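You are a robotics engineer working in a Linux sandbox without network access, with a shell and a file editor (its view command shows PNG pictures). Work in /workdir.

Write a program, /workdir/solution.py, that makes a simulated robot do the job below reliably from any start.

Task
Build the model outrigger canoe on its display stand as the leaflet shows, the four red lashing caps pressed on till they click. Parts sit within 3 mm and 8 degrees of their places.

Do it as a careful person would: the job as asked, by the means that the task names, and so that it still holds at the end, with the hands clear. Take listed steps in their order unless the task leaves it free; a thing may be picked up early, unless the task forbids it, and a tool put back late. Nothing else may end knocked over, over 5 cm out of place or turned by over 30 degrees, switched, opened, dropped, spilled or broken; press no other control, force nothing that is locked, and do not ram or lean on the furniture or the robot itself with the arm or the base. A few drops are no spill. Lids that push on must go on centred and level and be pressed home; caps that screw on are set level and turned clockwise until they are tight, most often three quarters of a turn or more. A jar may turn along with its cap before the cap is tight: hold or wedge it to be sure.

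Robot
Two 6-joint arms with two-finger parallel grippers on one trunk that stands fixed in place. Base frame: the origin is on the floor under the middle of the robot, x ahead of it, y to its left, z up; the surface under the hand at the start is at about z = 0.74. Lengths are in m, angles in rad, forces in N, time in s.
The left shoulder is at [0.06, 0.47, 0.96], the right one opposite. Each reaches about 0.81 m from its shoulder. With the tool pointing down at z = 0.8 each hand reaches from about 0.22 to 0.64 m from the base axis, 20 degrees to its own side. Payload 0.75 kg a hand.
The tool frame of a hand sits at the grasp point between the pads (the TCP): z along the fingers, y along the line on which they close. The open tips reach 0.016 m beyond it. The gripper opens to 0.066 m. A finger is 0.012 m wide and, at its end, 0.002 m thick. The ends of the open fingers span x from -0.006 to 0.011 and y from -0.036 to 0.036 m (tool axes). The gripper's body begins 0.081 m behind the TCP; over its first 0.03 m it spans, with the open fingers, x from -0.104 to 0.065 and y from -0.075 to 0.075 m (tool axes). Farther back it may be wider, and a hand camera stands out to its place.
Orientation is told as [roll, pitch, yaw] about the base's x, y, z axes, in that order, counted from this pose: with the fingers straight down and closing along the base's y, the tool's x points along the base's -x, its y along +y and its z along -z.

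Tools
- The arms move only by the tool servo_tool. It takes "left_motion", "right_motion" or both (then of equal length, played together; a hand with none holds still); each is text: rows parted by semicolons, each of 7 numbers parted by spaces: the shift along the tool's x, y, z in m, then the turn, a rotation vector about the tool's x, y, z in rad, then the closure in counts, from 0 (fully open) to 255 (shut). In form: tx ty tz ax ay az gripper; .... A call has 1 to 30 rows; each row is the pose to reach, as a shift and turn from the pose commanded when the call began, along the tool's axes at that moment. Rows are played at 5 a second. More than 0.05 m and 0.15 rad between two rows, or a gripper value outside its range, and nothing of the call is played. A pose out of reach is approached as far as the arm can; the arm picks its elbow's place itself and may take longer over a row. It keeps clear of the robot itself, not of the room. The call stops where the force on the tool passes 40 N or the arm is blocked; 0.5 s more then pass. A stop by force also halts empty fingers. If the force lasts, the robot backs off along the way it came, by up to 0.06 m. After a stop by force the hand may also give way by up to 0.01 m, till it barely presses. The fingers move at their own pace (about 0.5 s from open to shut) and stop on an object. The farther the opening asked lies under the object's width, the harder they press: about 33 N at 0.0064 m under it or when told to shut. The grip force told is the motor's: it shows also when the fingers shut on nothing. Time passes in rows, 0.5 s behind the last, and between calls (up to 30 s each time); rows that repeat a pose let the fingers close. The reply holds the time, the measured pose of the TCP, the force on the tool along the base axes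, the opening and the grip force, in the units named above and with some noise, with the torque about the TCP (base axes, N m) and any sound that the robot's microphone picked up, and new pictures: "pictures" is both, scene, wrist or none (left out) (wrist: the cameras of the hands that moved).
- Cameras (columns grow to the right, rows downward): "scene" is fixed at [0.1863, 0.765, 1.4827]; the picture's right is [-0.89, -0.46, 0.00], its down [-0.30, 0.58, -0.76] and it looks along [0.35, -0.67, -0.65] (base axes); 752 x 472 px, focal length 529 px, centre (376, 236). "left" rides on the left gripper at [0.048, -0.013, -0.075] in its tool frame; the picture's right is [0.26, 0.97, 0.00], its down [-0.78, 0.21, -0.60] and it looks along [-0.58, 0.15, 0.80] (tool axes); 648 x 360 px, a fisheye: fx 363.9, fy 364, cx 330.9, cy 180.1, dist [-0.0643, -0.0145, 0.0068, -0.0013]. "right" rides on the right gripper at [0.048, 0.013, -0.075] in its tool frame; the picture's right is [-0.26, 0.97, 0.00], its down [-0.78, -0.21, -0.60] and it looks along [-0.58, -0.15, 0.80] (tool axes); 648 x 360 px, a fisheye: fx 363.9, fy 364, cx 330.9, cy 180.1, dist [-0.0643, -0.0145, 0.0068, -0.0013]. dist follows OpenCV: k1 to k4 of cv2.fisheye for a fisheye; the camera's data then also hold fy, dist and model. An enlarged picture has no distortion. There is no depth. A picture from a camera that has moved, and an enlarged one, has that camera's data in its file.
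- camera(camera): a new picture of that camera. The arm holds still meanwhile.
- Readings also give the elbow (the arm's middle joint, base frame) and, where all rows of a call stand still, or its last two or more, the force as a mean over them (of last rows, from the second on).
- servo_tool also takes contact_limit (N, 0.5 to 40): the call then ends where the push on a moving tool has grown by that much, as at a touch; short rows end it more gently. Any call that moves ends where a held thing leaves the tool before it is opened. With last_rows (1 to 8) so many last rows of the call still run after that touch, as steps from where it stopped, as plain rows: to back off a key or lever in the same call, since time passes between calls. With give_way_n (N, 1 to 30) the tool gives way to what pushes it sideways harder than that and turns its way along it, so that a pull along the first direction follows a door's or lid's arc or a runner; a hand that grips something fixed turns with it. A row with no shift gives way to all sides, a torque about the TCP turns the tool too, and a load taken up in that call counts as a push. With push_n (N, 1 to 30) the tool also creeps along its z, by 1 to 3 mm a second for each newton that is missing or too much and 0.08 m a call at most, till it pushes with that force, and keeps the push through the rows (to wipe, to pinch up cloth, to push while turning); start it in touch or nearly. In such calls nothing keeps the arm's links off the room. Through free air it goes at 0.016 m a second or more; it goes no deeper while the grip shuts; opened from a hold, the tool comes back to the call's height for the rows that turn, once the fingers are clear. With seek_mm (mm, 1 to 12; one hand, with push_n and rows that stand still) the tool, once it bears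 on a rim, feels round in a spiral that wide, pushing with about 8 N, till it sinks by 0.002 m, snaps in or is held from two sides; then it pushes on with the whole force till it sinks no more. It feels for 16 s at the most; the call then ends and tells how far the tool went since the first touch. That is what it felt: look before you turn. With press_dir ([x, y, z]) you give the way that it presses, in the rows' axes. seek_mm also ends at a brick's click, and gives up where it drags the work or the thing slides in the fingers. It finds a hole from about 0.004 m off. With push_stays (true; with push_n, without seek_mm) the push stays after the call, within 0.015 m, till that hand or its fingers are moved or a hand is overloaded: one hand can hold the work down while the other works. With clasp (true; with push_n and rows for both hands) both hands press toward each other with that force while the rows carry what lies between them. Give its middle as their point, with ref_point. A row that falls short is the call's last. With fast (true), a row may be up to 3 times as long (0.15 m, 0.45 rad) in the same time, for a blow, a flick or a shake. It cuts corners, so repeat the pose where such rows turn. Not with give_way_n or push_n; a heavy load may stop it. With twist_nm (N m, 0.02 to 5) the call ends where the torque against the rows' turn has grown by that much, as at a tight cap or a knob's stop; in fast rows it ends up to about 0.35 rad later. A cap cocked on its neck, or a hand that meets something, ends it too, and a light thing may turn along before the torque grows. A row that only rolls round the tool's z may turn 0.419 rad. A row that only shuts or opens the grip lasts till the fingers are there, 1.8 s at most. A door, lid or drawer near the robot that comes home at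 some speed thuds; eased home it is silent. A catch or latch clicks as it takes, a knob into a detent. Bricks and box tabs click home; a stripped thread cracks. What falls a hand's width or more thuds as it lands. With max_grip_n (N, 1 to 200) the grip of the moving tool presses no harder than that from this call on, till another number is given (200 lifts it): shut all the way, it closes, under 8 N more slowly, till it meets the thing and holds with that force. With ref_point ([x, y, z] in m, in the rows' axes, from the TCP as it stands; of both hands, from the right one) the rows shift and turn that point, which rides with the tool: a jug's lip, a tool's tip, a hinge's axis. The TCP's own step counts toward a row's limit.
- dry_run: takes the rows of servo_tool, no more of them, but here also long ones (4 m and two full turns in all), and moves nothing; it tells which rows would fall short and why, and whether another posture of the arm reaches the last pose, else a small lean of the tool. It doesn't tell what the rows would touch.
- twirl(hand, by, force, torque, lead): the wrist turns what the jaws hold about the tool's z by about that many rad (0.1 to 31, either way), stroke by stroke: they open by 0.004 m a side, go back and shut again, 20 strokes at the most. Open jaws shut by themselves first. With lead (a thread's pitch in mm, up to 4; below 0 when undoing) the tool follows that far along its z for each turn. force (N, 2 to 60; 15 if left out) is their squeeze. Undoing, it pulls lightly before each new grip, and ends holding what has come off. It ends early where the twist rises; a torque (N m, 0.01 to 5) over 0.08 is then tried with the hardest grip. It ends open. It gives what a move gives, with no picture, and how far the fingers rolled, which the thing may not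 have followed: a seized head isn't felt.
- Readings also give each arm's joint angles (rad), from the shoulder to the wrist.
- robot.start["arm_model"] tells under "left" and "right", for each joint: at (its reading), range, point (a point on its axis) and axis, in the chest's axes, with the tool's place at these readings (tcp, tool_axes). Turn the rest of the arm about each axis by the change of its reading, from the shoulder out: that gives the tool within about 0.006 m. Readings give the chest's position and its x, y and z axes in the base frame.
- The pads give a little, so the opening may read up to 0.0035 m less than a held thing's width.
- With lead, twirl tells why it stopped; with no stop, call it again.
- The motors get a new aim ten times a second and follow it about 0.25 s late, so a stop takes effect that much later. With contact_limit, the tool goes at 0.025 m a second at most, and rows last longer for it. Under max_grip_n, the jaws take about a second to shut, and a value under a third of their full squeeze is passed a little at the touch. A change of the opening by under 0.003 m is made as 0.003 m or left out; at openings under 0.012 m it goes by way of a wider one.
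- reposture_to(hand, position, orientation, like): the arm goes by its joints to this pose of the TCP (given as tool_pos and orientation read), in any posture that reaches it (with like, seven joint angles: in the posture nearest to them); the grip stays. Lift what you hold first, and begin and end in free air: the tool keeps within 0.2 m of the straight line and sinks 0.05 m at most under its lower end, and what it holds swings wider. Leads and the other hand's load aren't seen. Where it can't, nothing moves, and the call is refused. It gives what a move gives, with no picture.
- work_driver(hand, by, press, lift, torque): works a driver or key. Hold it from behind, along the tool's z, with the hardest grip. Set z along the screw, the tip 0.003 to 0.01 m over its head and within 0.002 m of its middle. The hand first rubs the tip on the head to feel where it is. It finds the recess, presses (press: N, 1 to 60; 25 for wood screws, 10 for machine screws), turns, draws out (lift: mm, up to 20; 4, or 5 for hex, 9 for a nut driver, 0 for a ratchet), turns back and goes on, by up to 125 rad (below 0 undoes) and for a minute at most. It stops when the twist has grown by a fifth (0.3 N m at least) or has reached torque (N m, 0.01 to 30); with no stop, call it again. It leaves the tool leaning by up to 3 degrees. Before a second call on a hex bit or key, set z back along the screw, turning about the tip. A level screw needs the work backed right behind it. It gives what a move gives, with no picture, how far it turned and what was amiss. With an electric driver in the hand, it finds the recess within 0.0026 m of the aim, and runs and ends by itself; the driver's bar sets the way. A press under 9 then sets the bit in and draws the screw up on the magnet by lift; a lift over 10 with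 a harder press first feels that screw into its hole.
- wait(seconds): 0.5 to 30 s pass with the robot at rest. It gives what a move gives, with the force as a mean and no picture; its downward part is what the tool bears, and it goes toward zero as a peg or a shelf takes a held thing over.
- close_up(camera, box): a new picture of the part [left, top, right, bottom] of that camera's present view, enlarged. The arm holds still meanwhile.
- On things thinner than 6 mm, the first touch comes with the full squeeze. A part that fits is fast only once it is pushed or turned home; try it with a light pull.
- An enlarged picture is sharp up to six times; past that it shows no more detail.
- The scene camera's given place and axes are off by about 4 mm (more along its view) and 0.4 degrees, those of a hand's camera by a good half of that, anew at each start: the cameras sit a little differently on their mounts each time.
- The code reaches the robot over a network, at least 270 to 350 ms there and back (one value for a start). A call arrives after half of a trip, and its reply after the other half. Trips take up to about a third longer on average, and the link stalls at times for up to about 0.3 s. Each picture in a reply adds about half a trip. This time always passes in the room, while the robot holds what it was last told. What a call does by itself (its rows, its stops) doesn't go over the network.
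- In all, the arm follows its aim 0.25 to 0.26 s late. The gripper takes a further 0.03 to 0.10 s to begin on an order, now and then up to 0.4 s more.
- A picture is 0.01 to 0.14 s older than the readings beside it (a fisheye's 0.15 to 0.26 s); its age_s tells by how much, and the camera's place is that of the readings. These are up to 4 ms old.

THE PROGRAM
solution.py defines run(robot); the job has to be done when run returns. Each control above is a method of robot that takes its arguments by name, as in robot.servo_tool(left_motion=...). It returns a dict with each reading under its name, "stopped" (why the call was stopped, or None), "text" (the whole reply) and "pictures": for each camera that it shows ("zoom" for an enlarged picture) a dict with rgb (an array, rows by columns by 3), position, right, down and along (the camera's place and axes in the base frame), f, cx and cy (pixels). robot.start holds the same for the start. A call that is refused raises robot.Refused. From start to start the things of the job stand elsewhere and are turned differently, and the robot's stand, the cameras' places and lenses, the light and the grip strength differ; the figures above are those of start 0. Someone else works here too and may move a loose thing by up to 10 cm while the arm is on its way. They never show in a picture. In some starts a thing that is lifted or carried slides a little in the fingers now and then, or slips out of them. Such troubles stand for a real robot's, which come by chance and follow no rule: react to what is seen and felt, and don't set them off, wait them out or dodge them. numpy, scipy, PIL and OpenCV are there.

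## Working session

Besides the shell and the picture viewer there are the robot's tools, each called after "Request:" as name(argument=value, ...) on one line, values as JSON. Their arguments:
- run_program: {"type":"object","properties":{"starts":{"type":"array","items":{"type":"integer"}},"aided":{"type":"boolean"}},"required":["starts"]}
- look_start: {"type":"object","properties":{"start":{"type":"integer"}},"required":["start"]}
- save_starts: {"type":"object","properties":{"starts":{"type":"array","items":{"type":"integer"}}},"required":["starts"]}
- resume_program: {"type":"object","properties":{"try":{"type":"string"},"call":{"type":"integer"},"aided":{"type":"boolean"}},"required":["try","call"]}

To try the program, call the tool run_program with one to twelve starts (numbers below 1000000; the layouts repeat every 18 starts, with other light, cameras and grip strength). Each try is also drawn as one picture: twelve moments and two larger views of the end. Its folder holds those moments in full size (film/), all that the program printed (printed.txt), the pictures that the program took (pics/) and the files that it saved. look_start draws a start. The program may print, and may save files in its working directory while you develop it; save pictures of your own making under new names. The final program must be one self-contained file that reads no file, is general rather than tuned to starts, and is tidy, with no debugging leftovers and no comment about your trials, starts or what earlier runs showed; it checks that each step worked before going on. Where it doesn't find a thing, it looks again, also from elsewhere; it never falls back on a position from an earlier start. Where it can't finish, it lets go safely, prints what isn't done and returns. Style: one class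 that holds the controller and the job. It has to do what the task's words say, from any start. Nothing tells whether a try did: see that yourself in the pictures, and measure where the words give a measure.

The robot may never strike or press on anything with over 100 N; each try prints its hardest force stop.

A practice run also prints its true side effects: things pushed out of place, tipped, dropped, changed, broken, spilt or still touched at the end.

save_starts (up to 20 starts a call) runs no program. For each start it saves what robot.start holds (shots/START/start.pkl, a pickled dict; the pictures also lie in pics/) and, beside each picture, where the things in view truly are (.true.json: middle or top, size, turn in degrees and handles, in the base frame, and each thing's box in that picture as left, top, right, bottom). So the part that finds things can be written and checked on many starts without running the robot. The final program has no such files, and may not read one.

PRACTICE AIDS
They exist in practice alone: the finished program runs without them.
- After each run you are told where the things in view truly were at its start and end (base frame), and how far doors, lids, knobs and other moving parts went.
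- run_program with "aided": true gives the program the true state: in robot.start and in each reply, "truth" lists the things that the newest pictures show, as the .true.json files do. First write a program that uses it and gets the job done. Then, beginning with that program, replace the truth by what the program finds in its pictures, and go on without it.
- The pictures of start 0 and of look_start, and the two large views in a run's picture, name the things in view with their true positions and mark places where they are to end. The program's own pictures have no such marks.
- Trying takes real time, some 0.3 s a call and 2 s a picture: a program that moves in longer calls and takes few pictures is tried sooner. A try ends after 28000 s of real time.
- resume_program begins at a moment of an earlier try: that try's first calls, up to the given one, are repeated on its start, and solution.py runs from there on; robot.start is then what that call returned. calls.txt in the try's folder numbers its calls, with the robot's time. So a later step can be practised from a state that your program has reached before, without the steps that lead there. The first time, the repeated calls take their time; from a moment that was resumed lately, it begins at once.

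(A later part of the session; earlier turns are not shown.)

```bash
cd /workdir; wc -l src/*; cat src/job.py
```

```text
      0 src/__pycache__
     73 src/body.py
    482 src/core.py
    335 src/fit.py
    127 src/forms.py
    157 src/geo.py
    557 src/hands.py
      7 src/head.txt
    268 src/job.py
    116 src/kit.py
    219 src/seek.py
    141 src/shapes.py
    267 src/sight.py
   2749 total
from fit import *


class Job(Fit):
    # -------------------------------------------------------------- bringing the stand within reach

    @staticmethod
    def stand_gaps(poses, points, with_hull):
        """For each pose of the stand, the gap between the points and its board, and the hull's place on it if asked."""
        points = points[np.unique((points[:, :2] / 0.006).round(), axis=0, return_index=True)[1], :2]
        local = (points - poses[:, None, :2, 3]) @ poses[:, :2, :2]
        gaps = (np.abs(local) - TOPS["stand"][:2]).max(2)
        if with_hull:
            gaps = np.minimum(gaps, (np.abs(local - [0, 0.055]) - [0.205, 0.022]).max(2))
        return gaps.min(1, initial=1)

    def work_cost(self, poses, points):
        """How badly the stand would suit the work: it should lie across, near the front, between the arms and with room around it."""
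        x, y = poses[:, :2, 3].T
        return (np.maximum(x - self.front, 4 * (self.front - x)) / 0.06 + (y / 0.09) ** 2 + np.arcsin(np.abs(poses[:, 0, 0]).clip(0, 1)) / 0.3
                + np.clip(1 - self.stand_gaps(poses, points, True) / 0.035, 0, 1.3))

    def best_drag(self, hands, without=()):
        """The best way for one of the hands to drag the stand, were these things gone."""
        stand = self.the("stand")
        W, grasps, solid = self.pose(stand), KINDS["stand"].grasps, self.cloud([stand, *without])
        riders = np.concatenate([solid, *[apply(self.pose(thing), thing.form.skin) for thing in self.things if thing.parent is stand]])
        across = (np.pi - heading(W)) % np.pi - np.pi / 2
        moves = itertools.product(np.linspace(0, self.front - W[0, 3], 13), (0, 0.02, -0.02, 0.05, -0.05, 0.08, -0.08, 0.12, -0.12, -0.16),
                                  across * np.array([1, 0.7, 0.35, 0]))
        paths = np.array([[frame(rotation(Z * turn * share) @ W[:3, :3], W[:3, 3] + np.array([x, y, 0]) * share) for share in np.linspace(0, 1, 9)]
                          for x, y, turn in moves])
        points = solid[norm(solid[:, :2] - W[:2, 3] + [0.1, 0], axis=1) < 0.45]
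        gaps = np.array([self.stand_gaps(paths[:, i], points, self.the("hull").parent is stand) for i in range(9)]).T
        costs = self.work_cost(paths[:, -1], points) + np.maximum(0, 0.5 - gaps[:, 2:].min(1) / 0.04)
        starts = {hand: self.stances("stand", W, hand, riders, 0.01)[0] for hand in hands}
        for i in np.argsort(costs):
            if (gaps[i] >= np.minimum(gaps[i, 0] - MM + 0.002 * np.arange(9), 0.007)).all():
                tools = paths[i, 2::3, None] @ np.array([grasp.T for grasp in grasps])
                options = [(cost, hand, j) for hand in hands for j, cost in enumerate(starts[hand] + self.awkwardness(hand, tools, WIDEST, 0.01).max(0))]
                for cost, hand, j in sorted(options)[:3]:
                    if np.isfinite(cost + sum(self.tightness(hand, T, grasps[j].width, solid) for T in tools[:, j])):
                        return Record(cost=costs[i], path=paths[i], hand=hand, grasp=grasps[j], effort=cost)
        return Record(cost=np.inf, path=W[None], effort=0)

    def drag(self, path, hand, grasp):
        stand = self.the("stand")
        self.make_room(hand, path[::4] @ grasp.T)
        self.pick(stand, hand, grasp)
        self.play(hand, [self.solve(hand, shifted(W, Z * (self.pose(stand)[2, 3] - W[2, 3])) @ inverse(stand.T)) for W in path[1:]], 0.06, learn=False)
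        pivot = frame(p=apply(self.tool(hand), PAD))
        self.release(hand, None)
        self.lay(stand, 3, 0.08, pivot)
        riders = [thing for thing in self.things if thing.parent is stand]
        for thing in riders:
            self.loosen(thing, 0.5, 0.005)
        self.peer(hand, apply(self.pose(stand), np.array([[0.06, 0, 0.04], [-0.06, 0, 0.04]])), (0.26, 0.36), across=[0.5 * X, 0.5 * Y])
        if not self.look(self.arms[hand].camera, [stand, *riders[:2]])[0] > FAIR:
            self.lose(stand, "the stand is not where it was dragged")

    def clear_way(self, without=()):
        """Parks the small parts that keep the stand from a good place."""
        for _ in range(4):
            loose = [thing for thing in self.loose() if thing.kind not in ("hull", "float") and self.pose(thing)[2, 3] < TABLE + 0.015
                     and self.ground(self.pose(thing)[:3, 3]) == TABLE]
            best, hands = self.best_drag(HANDS, [*without, *loose]), self.free_hands()
            if not best.cost + 0.7 < self.best_drag(hands, without).cost:
                return
            clouds = [apply(self.pose(thing), thing.form.skin) for thing in loose]
            gaps = [min(self.stand_gaps(best.path, points, False).min(), self.stand_gaps(best.path[-1:], points, True)[0] - 0.012) for points in clouds]
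            blocks = [thing for i in np.argsort(gaps) for thing in [loose[i]] if gaps[i] < 0.008 and np.isfinite(self.access(thing)[0])]
            if not blocks:
                return
            self.park(blocks[0], np.concatenate([apply(W, self.the("stand").form.skin[::4] * [1.55, 1.2, 1]) for W in best.path]))

    def bring_stand(self, good_enough=lambda: False):
        """Drags the stand toward the robot, as far as there is room or till it is good enough."""
        stand = self.the("stand")
        for _ in range(4):
            if good_enough():
                return
            now, best = self.work_cost(self.pose(stand)[None], self.cloud([stand]))[0], self.best_drag(self.free_hands())
            self.note("drag %.2f -> %.2f" % (now, best.cost))
            if best.cost > now - 0.45:
                return
            self.drag(best.path, best.hand, best.grasp)

    def hold_up(self, step):
        """Takes the float or the hull out of the stand's way, with the hand that is not needed for dragging."""
        stand, thing, finish = self.the("stand"), step.thing, {}
        for hand in HANDS:
            best = self.best_drag([OTHER[hand]], [thing])
            here, stand.T = stand.T, best.path[-1]
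            finish[hand] = np.minimum(self.finishing(step, thing)[hand], 3 + self.leverage(step)) + 2 * min(best.cost, 20) + 0.3 * best.effort
            stand.T = here
        self.retire(self.fetch(thing, finish, 0))

    def make_way(self, step):
        """Brings the cradles for the float or the hull within easy reach."""
        def cost():
            return min(costs.min() for costs in self.finishing(step, step.thing).values())

        if step.kind == "float":
            self.bring_stand(lambda: cost() < 1.5)
            if cost() > 2.2 and step.thing.parent is None:
                self.hold_up(step)
                self.bring_stand(lambda: cost() < 1)
        else:
            if step.thing.parent is None:
                self.clear_way([step.thing])
                self.hold_up(step)
            self.bring_stand()

    # -------------------------------------------------------------- the job

    def choose(self, step):
        """Takes the loose part of the step's kind that is easiest to get at."""
        loose = [thing for thing in self.things if thing.kind == step.kind and thing.step is None]
        if not any(thing.found for thing in loose):
            self.find_again(loose[0])
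        step.thing = min((thing for thing in loose if thing.found), key=lambda thing: self.access(thing)[0])
        step.thing.step = step

    def install(self, step):
        if step.thing is None:
            self.choose(step)
        thing, stand = step.thing, self.the("stand")
        for hand in set(HANDS) - set(self.free_hands(thing)):
            self.set_aside(hand)
        if not thing.found:
            self.find_again(thing)
        if step.kind in ("float", "hull") and thing.parent is not stand:
            self.make_way(step)
        if step.kind == "tiki" and thing.parent is None:
            self.face(thing, 3)
        if thing.parent is stand:
            self.reconsider(step)
        if thing.parent is not stand or not self.in_place(step) and not self.carries(step):
            hand = self.fetch(thing, self.finishing(step, thing))
            self.present(step, hand)
            self.insert(step, hand)
            self.release(hand, stand)
            if not self.shows(step, hand):
                self.reconsider(step)
        if step.kind == "tiki":
            self.face(thing, 6)
        if not self.in_place(step):
            raise Setback("the %s does not sit right" % step.kind)
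        step.done = True

    def carries(self, step):
        """Tells whether other parts have been put on a step's part."""
        return any(host is step and other.thing and other.thing.parent is self.the("stand") for other in self.steps for host in other.hosts)

    def recover(self):
        """After a setback: finds out what the hands still hold, and looks for what has been lost."""
        for hand, arm in self.arms.items():
            thing = arm.load
            if thing and self.opening(hand) < max(arm.held_at - 0.012, min(0.6 * MM, arm.held_at / 2)):
                arm.load = None
                self.forget(thing, fallen=True)
                self.slide(hand, shifted(self.tool(hand), Z * 0.03))
            elif thing is self.the("stand"):
                self.release(hand, None)
                self.forget(thing)
        for thing in self.things:
            if not thing.found and (thing.seen_at is not None or thing.kind == "stand" and thing.step):
                self.find_again(thing)

    def persist(self, action, *arguments, tries=7):
        """Does something, recovering from its setbacks."""
        for attempt in range(tries):
            try:
                if attempt:
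                    self.recover()
                return action(*arguments)
            except Setback as setback:
                self.note("SETBACK", setback)
                last = setback
        raise last

    def try_to(self, action, *arguments, tries):
        """The same for something that the rest of the job does not depend on."""
        try:
            self.persist(action, *arguments, tries=tries)
        except Setback as setback:
            print(setback)

    def review(self):
        """Looks the canoe over from several sides, and reopens the steps whose parts are not as they should be."""
        stand, rays, doubted = self.the("stand"), [], [step for step in self.steps[1:] if step.done]
        for hand in 3 * HANDS:
            if not doubted:
                break
            self.retire(OTHER[hand])
            points = np.array([self.middle(step.thing) for step in doubted])
            size = norm(points - points.mean(0), axis=1).max()
            if self.peer(hand, points, (0.18 + 0.6 * size, 0.28 + 0.6 * size), across=rays):
                camera = self.arms[hand].camera
                rays.append(0.7 * unit(points.mean(0) - self.pose(camera)[:3, 3]))
                self.loosen(stand, [1, 1, 0.1], [0.001, 0.001, 0.004])
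                self.look(camera, [stand, self.the("hull"), self.the("float")])
                for step in [step for step in doubted if unit(apply(inverse(self.pose(camera)), self.middle(step.thing))) @ unit([0, -0.15, 1]) > 0.8]:
                    self.loosen(step.thing, 0.5, 0.012 if len(step.points) == 1 else 0.004, self.pose(step.thing))
                    score = self.look(camera, [step.thing, step.hosts[0].thing])[0]
                    self.note("review", step.kind, round(score, 2), self.rel(step))
                    if score > FAIR and self.in_place(step):
                        doubted = [other for other in doubted if other is not step]
        for step in doubted:
            step.done = False

    def build(self):
        self.persist(self.survey)
        stand, first = self.the("stand"), self.steps[0]
        stand.step, first.thing, first.done = first, stand, True
        self.snap("step0")
        self.carry_on()

    def press_caps(self):
        caps = [step for step in self.steps if step.kind == "cap" and step.done]
        for host in self.steps[2], self.steps[1]:
            pair = [cap for cap in caps if cap.hosts[0] is host]
            clicks = min(len(caps), self.clicks + sum(not cap.clicked for cap in pair))
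            if len(pair) == 2 and clicks > self.clicks:
                self.try_to(self.press, pair, clicks, tries=4)

    def carry_on(self):
        stand = self.the("stand")
        for _ in range(3):
            for i, step in enumerate(self.steps):
                if not step.done and all(host.thing and host.thing.parent is stand or host.done for host in step.hosts):
                    self.note("-----", i, step.kind)
                    self.try_to(self.install, step, tries=3 if step.thing and step.thing.parent is stand else 8)
                    if step.kind == "hull" and self.work_cost(self.pose(stand)[None], self.cloud([stand]))[0] > 0.5:
                        self.try_to(self.clear_way, tries=3)
                        self.try_to(self.bring_stand, tries=3)
                    if step.kind == "cap":
                        self.press_caps()
                    self.snap("step%d" % i)
            self.try_to(self.review, tries=3)
            if all(step.done for step in self.steps):
                return

    def let_down(self, hand):
        """Lowers what a hand holds till it bears on something, and lets go of it there."""
        with contextlib.suppress(Setback):
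            self.slide(hand, self.grounded(hand, self.tool(hand)), learn=False, contact_limit=8)
        self.release(hand, None)

    def finish(self):
        """Puts down what the hands still hold, takes them clear and tells what is left to do."""
        for hand, arm in self.arms.items():
            for action in (self.set_aside, self.set_aside, self.let_down, self.retire, self.retire):
                if arm.load or action == self.retire:
                    with contextlib.suppress(Setback):
                        action(hand)
        undone = [step.kind for step in self.steps if not step.done] + ["click of a cap"] * max(0, 4 - self.clicks)
        print("Not done: " + ", ".join(undone) if undone else "The canoe is built.")


def run(robot):
    job = Job(robot)
    try:
        job.build()
    except Setback as setback:
        print(setback)
    finally:
        job.finish()wc: src/__pycache__: Is a directory
```

```bash
cd /workdir; cat src/fit.py
```

```text
from seek import *

SUBSETS = [list(joints) for count in range(6) for joints in itertools.combinations((0, 2, 3, 4, 5), count)]
# While the shoulder goes down, the elbow is aimed a little the same way, so that their friction does not add up to a force stop.
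ELBOW_ALONG = np.eye(6)[2] * 0.5e-3
# A push of this many newtons or more is given as a short shove, since the robot stops it if it lasts.
FIRM = 26
PUSHES = (6, 9, 12, 15, 18, 21, 24, 28, 32, 37, 42, 48)
# Parts of a larger radius don't fit into a close picture of their joints.
LONG = 0.035


class Fit(Seek):
    # -------------------------------------------------------------- fitting a part

    def rel(self, step):
        d = untwist(inverse(self.goal(step)) @ self.pose(step.thing))
        return np.r_[d[:3] * 1e3, np.degrees(d[3:])].round(1)

    def misses(self, step):
        """How far each of a part's joints is from being home."""
        return apply(inverse(self.goal(step)) @ self.pose(step.thing), step.points) - step.points

    def height(self, step):
        return self.misses(step)[:, 2].max()

    def above(self, step, height):
        """The tool's pose that has the held part this high over its place."""
        return self.goal(step) @ frame(p=Z * height) @ inverse(step.thing.T)

    def watch(self, step, hand, across=()):
        """Brings the other hand's camera to see the joints from another side; gives the way it then looks."""
        other, T = OTHER[hand], self.above(step, 0)
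        skin = step.thing.form.skin[cKDTree(step.points).query(step.thing.form.skin)[0] < 0.014]
        points = np.concatenate([*[apply(shifted(self.goal(step), Z * (step.depth + z)), step.points) for z in (0, 0.003, 0.006, 0.01)],
                                 apply(self.pose(step.thing), thinned(skin, 8 * len(step.points)))])
        busy = np.concatenate([self.arm_cloud(hand, self.solve(hand, shifted(T, Z * z)), 0.03, self.load(hand)) for z in (0, 0.05)])
        own = unit(points.mean(0) - (T @ self.arms[hand].camera.T)[:3, 3])
        self.peer(other, points, (0.2, 0.36), busy=busy, across=[own, *across], without=[step.thing])
        return unit(points.mean(0) - self.pose(self.arms[other].camera)[:3, 3])

    def inspect(self, step, hand):
        """Fits a part and those that hold it to both hands' pictures; gives the scores, a row for each picture."""
        things = [step.thing, *{id(host): host.thing for host in step.hosts}.values()]
        fingers = self.fingers(self.arms[hand]) if self.arms[hand].load else []
        points = np.concatenate([apply(self.pose(step.thing), step.points), apply(shifted(self.goal(step), Z * step.depth), step.points)])
        scores = np.array([self.look(self.arms[side].camera, things + fingers, points, 0.035)[:len(things)] for side in (hand, OTHER[hand])])
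        self.note("  insp", *scores.round(2), "rel", self.rel(step))
        return scores

    def make_sure(self, step, hand, thorough=False):
        """Inspects a part, after a search in pictures of the whole of it if that is asked for or the inspection leaves a doubt."""
        if not thorough:
            scores = self.inspect(step, hand)
            if not (scores[:, 0] < FAIR).any():
                return scores
        whole = self.regain(step.thing, [self.arms[side].camera for side in (hand, OTHER[hand])])
        if thorough or whole.any():
            scores = self.inspect(step, hand)
        scores[:, 0] = np.where(whole > GOOD, whole, scores[:, 0])
        return scores

    def stir(self, step, shift, turn):
        """Allows for the stand and the parts that hold this one having been nudged."""
        self.loosen(self.the("stand"), [0.7 * shift, 0.7 * shift, 0], [0, 0, 0.7 * turn])
        for host in step.hosts:
            self.loosen(host.thing, np.array([0.7, 0.7, 0.3]) * shift, np.array([0.3, 0.3, 0.7]) * turn)

    def hover_turn(self, step, hand):
        """Chooses which way round a symmetric part goes in."""
        thing, points, width = step.thing, self.cloud(), self.arms[hand].grasp.width
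        turns = KINDS[thing.kind].turns
        tools = self.goal(step) @ turns @ inverse(thing.T)
        costs = self.awkwardness(hand, tools, width, step.depth + 0.02) + [min(9, self.tightness(hand, T, width, points)) for T in tools]
        if costs.min() >= 9 and self.clearance(hand, self.solve(hand, tools[costs.argmin()]), points, width + 4 * MM) < 0 or np.isinf(costs.min()):
            self.set_aside(hand)
            raise Setback("the %s can't go in as it is held" % thing.kind)
        self.rename(thing, inverse(turns[costs.argmin()]))

    def present(self, step, hand):
        """Brings the held part over its place, with both cameras on it."""
        rays = []
        for _ in range(4):
            self.hover_turn(step, hand)
            self.carry(hand, shifted(self.goal(step), Z * (step.depth + 0.02)))
            rays.append(0.6 * self.watch(step, hand, rays))
            self.loosen_grip(hand)
            self.stir(step, 0.4, 0.002)
            scores = self.make_sure(step, hand, step.thing.form.radius > LONG)
            if (scores[:, 1:] < POOR).all():
                self.stir(step, 5, 0.03)
                scores = self.make_sure(step, hand)
            if (scores[:, 1:] < POOR).all():
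                self.lose(self.the("stand"), "the stand is not where it was")
            if scores[1, 0] > FAIR and not (scores < POOR).any() and angle(self.tool(hand), self.above(step, 0)) < 0.15:
                return
        if not (scores[:, 0] > FAIR).any():
            self.set_aside(hand)
            raise Setback("the %s can't be made out in the hand" % step.kind)

    def to_go(self, hand, T, point):
        """The twist (at a point of the tool, base axes) that takes the tool to T, and its change per joint."""
        W = self.tool(hand)
        miss = np.r_[apply(T, point) - apply(W, point), untwist(T @ inverse(W))[3:]]
        return miss, adjoint(shifted(W, -apply(W, point))) @ jacobian(hand, self.joints(hand))

    def trim(self, hand, T, point, tilt, spin):
        """Turns as few joints as will do, till a dip by the shoulder alone would take a point of the tool to where it is at T."""
        weights = 1 / np.array([0.5 * MM, 0.5 * MM, 1, tilt, tilt, spin])
        for _ in range(7):
            miss, J = self.to_go(hand, T, point)
            dip = J[:, 1] / J[2, 1]
            miss, J = (miss - dip * miss[2]) * weights, (J - np.outer(dip, J[2])) * weights[:, None]
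            ways = np.zeros((len(SUBSETS), 6))
            for way, joints in zip(ways[1:], SUBSETS[1:]):
                way[joints] = np.linalg.lstsq(J[:, joints], miss, rcond=None)[0]
            costs = ((miss - ways @ J.T) ** 2).sum(1) + 0.35 * (ways != 0) @ ((J * JITTER) ** 2).sum(0) + ((ways / 0.06) ** 2).sum(1)
            if norm(miss) < 1.1 or costs.argmin() == 0:
                break
            self.inch(hand, ways[costs.argmin()])
            if self.to_go(hand, T, point)[0][2] > -1.7 * MM:
                self.slide(hand, shifted(T, Z * 0.0055), 0.05)
        self.note("  trimmed", _, miss.round(1), round(self.to_go(hand, T, point)[0][2] * -1e3, 1))

    def dip(self, hand, T, point):
        arm, q, (miss, J) = self.arms[hand], self.joints(hand), self.to_go(hand, T, point)
        way = np.eye(6)[1] * miss[2] / J[2, 1]
        self.send(hand, [tool_at(hand, q + way - self.lag(arm, q, np.sign(way) + ELBOW_ALONG))])

    def wiggle(self, step, hand, height, radius):
        T, centre = self.above(step, height), apply(self.pose(step.thing), step.points.mean(0))
        sway = 8 * radius * (len(step.points) > 1)
        path = [frame(rotation(Z * sway * math.sin(2.3 * a)), centre + radius * np.array([math.cos(a), math.sin(a), 0])) @ shifted(T, -centre)
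                for a in np.arange(9) * np.pi / 4]
        self.play(hand, [self.solve(hand, W) for W in (*path, T)], 0.05, learn=False)

    def sunk_to(self, step, hand):
        """How high the held part is over its place; beyond the cradles it can tip the boat instead of going in, which only pictures show."""
        memory = self.remember()
        if step.hosts[0].kind == "hull" and abs(step.T[0, 3]) > 0.1:
            hull = step.hosts[0]
            cradle = self.pose(hull.thing) @ frame(p=hull.points[int(step.T[0, 3] > 0)])
            self.loosen(hull.thing, 0.3, [0.004, 0.025, 0.004], cradle)
            self.loosen(step.thing, 0.3, [0.003, 0.008, 0.003], self.pads(hand))
            self.inspect(step, hand)
        height = self.height(step)
        self.restore(memory)
        return height

    def lower(self, step, hand, radii):
        """Lowers the held part into its joints, circling with these radii where it sticks on their rims; tells whether it got home."""
        aim = min(step.depth, self.height(step)) - 3.5 * MM
        self.dip(hand, self.above(step, aim), apply(step.thing.T, step.points.mean(0)))
        while True:
            height = self.sunk_to(step, hand)
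            self.note("  down", round(aim * 1e3, 1), self.rel(step), round(height * 1e3, 1))
            if height < 1.1 * MM:
                return True
            if height - aim > 2.8 * MM:
                for radius in radii if height > step.depth - 3 * MM else (1, 1.8, 2.6):
                    self.wiggle(step, hand, height - 3 * MM, radius * MM)
                    aim = self.sunk_to(step, hand)
                    self.note("  wiggle", radius, self.rel(step), round(aim * 1e3, 1))
                    if aim < max(height - 1.7 * MM, 1.1 * MM):
                        break
                else:
                    return height < 2 * MM
                if aim < 1.1 * MM:
                    return True
            if aim < -2.4 * MM:
                return height < 2 * MM
            aim = max(aim - 4 * MM, -2.5 * MM)
            self.slide(hand, self.above(step, aim), 0.03, learn=False)

    def insert(self, step, hand):
        """Fits the held part, lifting it and aiming anew as long as it doesn't go in."""
        grasp, heard = self.arms[hand].grasp, self.clicks
        lever = norm(grasp.point - step.points.mean(0))
        spin = 0.5 * MM / max(norm(step.points[0] - step.points[-1]) / 2, 0.02)
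        for attempt in range(4):
            if np.isinf(self.awkwardness(hand, self.above(step, 0)[None], grasp.width, step.depth)[0]) and attempt:
                break
            for height in (0.009, 0.0045):
                self.slide(hand, self.above(step, step.depth + height), 0.05)
            if (self.make_sure(step, hand)[:, 0] < POOR).sum() > (attempt == 0):
                break
            self.trim(hand, self.above(step, step.depth - 0.5 * MM), apply(step.thing.T, step.points.mean(0)), 0.015, spin)
            home = self.lower(step, hand, () if lever > 0.035 and attempt < 2 else (1, 1.8, 2.6)[:attempt + 1])
            self.loosen_grip(hand)
            self.stir(step, 0.4, 0.002)
            self.make_sure(step, hand)
            if 1.6 * MM < self.height(step) < step.depth - 3 * MM:
                home = self.lower(step, hand, ())
            elif self.height(step) > 1.6 * MM:
                home = False
            step.clicked = self.clicks > heard
            if home or step.clicked or self.sunk_to(step, hand) < 1.6 * MM:
                return
            self.slide(hand, shifted(self.tool(hand), Z * (step.depth + 0.014 - self.height(step))), 0.04, learn=False)
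            self.loosen_grip(hand)
            self.stir(step, 0.6, 0.003)
            self.make_sure(step, hand, step.thing.form.radius > LONG)
        self.slide(hand, shifted(self.tool(hand), Z * 0.02))
        raise Setback("the %s did not go in" % step.kind)

    def in_place(self, step):
        """Tells whether a part sits home; one that is down in its joints can't truly be beside them."""
        goal, W, misses = self.goal(step), self.pose(step.thing), self.misses(step)
        turns = KINDS[step.kind].turns
        turned = min(angle(goal @ turn, W) for turn in turns) if len(turns) <= 2 else math.acos(min(1, goal[:3, 2] @ W[:3, 2]))
        return step.clicked or misses[:, 2].max() < 2.4 * MM and norm(misses, axis=1).max() < 4 * MM and turned < 0.125

    def shows(self, step, hand):
        """Tells whether both hands' pictures show a part that has been left on the stand."""
        joint = frame(p=apply(self.pose(step.thing), step.points.mean(0)))
        self.loosen(step.thing, [0.7, 0.7, 1.5], 0.035 if len(step.points) == 1 else 0.015, joint)
        self.stir(step, 0.4, 0.002)
        return (self.make_sure(step, hand, step.thing.form.radius > LONG and len(step.points) == 1)[:, 0] > FAIR).any()

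    def reconsider(self, step):
        """Takes a close look with both hands at a part that has been left in its place, from other sides if need be."""
        points, seen = np.array([self.middle(step.thing), *apply(self.pose(step.thing), step.points)]), []
        for _ in range(3):
            rays = []
            for hand in sorted(HANDS, key=lambda hand: norm(SHOULDER[hand] - points[0])):
                self.peer(hand, points, np.add((0.18, 0.34), step.thing.form.radius / 2), across=rays, unlike=seen, without=[step.thing])
                rays.append(unit(points[0] - self.pose(self.arms[hand].camera)[:3, 3]))
            if self.shows(step, hand):
                return
            seen = [0.6 * ray for ray in rays]
        self.lose(step.thing, "the %s has left its place" % step.kind, fallen=True)

    def face(self, thing, views):
        """Finds which way the tiki looks, from up to so many sides."""
        yaws, scores, rays = np.radians(np.arange(0, 360, 3)), 0, []
        drawn = ~thing.form.edges[:, 3].any(1)
        marks = Record(**{**vars(thing.form), "edges": thing.form.edges[drawn], "sharp": thing.form.sharp[drawn]})
        for i in range(views):
            middle = self.middle(thing)
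            hand = HANDS[int(middle[1] < 0) ^ (i % 2 and abs(middle[1]) < 0.2)]
            self.retire(OTHER[hand])
            if not self.peer(hand, middle + np.outer([-0.01, 0.015], Z), (0.13, 0.26), across=[0.8 * Z], unlike=rays, without=[thing]):
                continue
            camera = self.arms[hand].camera
            rays.append(unit((middle - self.pose(camera)[:3, 3]) * [1, 1, 0]))
            view = self.photograph(camera, apply(self.pose(thing), thing.form.corners))
            self.match(view, [thing])
            T, covers = inverse(self.pose(camera)) @ self.pose(thing), [cover[1:] for cover in self.covers(view) if cover[0] is not thing]
            lines = [outline(view, marks, T @ placed(yaw=yaw), covers, 400) for yaw in yaws]
            gain = view.f * MM / T[2, 3]
            scores = scores + np.array([(closeness(view, line.pixels, line.normals, 1.5 + 0.4 * gain) - 0.35).sum() * 4 / gain for line in lines])
            self.note("  face", hand, rays[-1], round(scores.max()), scores.argmax() * 3, round(np.roll(scores, -scores.argmax())[8:-8].max()))
            if scores.max() > 20 + max(0, np.roll(scores, -scores.argmax())[8:-8].max()):
                self.rename(thing, placed(yaw=yaws[scores.argmax()]))
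                self.loosen(thing, 0.2, [0.003, 0.003, 0.04])
                self.match(view, [thing])
                return True
        return False

    def pressing_poses(self, caps):
        """A pose for each hand on its cap, such that the two keep clear of each other."""
        tops = {hand: apply(self.pose(cap), Z * 0.016) for hand, cap in caps.items()}
        points, pairs = self.cloud(), []
        for cost, T in itertools.islice(self.poke_poses("left", tops["left"], points), 25):
            busy = np.concatenate([self.arm_cloud("left", self.solve("left", shifted(T, Z * z)), 0.03) for z in (-0.01, 0.03)])
            for more, W in itertools.islice(self.poke_poses("right", tops["right"], points), 25):
                if self.clearance("right", self.solve("right", W), busy, 0.02) > 0.025:
                    pairs.append((cost + more, {"left": T, "right": W}))
                    break
            if len(pairs) > 5:
                break
        if not pairs:
            raise Setback("no room to press the caps")
        return min(pairs, key=lambda pair: pair[0])[1]

    def lean_on(self, hand, q, force):
        """Pushes straight down near the posture q, by aiming each joint beyond it as its share of the force demands."""
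        arm, shoulder = self.arms[hand], np.eye(6)[1]
        q = np.where(shoulder, np.maximum(self.joints(hand), q), q)
        push = -force * self.frames(hand, q)[-1][2, :3]
        aim = q + jacobian(hand, q + arm.offset).T @ np.r_[push, np.cross(TIP, push)] / STIFFNESS - self.lag(arm, q, shoulder + ELBOW_ALONG)
        self.send(hand, [between(self.aim(hand), tool_at(hand, aim), share) for share in ((0.5, 1, 1) if force < FIRM else (1, 1, 1))])

    def press(self, steps, clicks):
        """Presses the two caps on the hull or on the float till so many clicks have been heard in all.

        While one hand presses, the other bears on its cap just enough to keep the boat from tipping.
        """
        steps = dict(zip(HANDS, sorted(steps, key=lambda step: -self.middle(step.thing)[1])))
        poses = self.pressing_poses({hand: step.thing for hand, step in steps.items()})
        self.make_room("left", [poses["left"], shifted(poses["left"], Z * 0.03)])
        for hand, step in steps.items():
            arm, T = self.arms[hand], inverse(self.pose(step.thing)) @ poses[hand]
            self.travel(hand, shifted(poses[hand], Z * 0.025), 0)
            for height in (0.01, 0.005):
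                self.stir(step, 0.5, 0.002)
                self.look(arm.camera, [step.thing, step.hosts[0].thing, *self.fingers(arm)], self.middle(step.thing), 0.04)
                poses[hand] = self.pose(step.thing) @ T
                self.slide(hand, shifted(poses[hand], Z * height), 0.05)
        for hand in HANDS:
            self.trim(hand, poses[hand], TIP, 0.04, 0.1)
        for hand in HANDS:
            self.dip(hand, poses[hand], TIP)
        touch, heights = {hand: self.joints(hand) for hand in HANDS}, {hand: [self.tool(hand)[2, 3]] for hand in HANDS}

        def bear(hand, force):
            heard = self.clicks
            with contextlib.suppress(Setback):
                self.lean_on(hand, touch[hand], force)
            for side in HANDS:
                heights[side] = [*heights[side][-2:], self.tool(side)[2, 3]]
            for _ in range(heard, self.clicks):
                steps[min(HANDS, key=lambda side: (steps[side].clicked, heights[side][-1] - heights[side][0]))].clicked = True
            miss = self.to_go(hand, poses[hand], TIP)[0][:3]
            self.note("  press", hand, force, (miss * -1e3).round(1), self.reading[hand + "_contact_force"])
            if norm([*miss[:2], max(miss[2], 0)]) > 7 * MM:
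                raise Setback("the %s hand slid off its cap" % hand)

        try:
            for again, hand in itertools.product((False, True), HANDS):
                for i, force in enumerate(PUSHES):
                    if self.clicks >= clicks or steps[hand].clicked and not again:
                        break
                    if i % 3 == 0 or force > FIRM:
                        bear(OTHER[hand], 3 + 0.3 * min(force, 36))
                    bear(hand, force)
                    if force > FIRM or steps[hand].clicked and not again:
                        bear(hand, 7)
        finally:
            for force, hand in itertools.product((3, -3), HANDS):
                self.lean_on(hand, touch[hand], force)
            for hand in HANDS:
                self.slide(hand, shifted(poses[hand], Z * 0.03))
        if self.clicks < clicks:
            raise Setback("a cap has not clicked")
```

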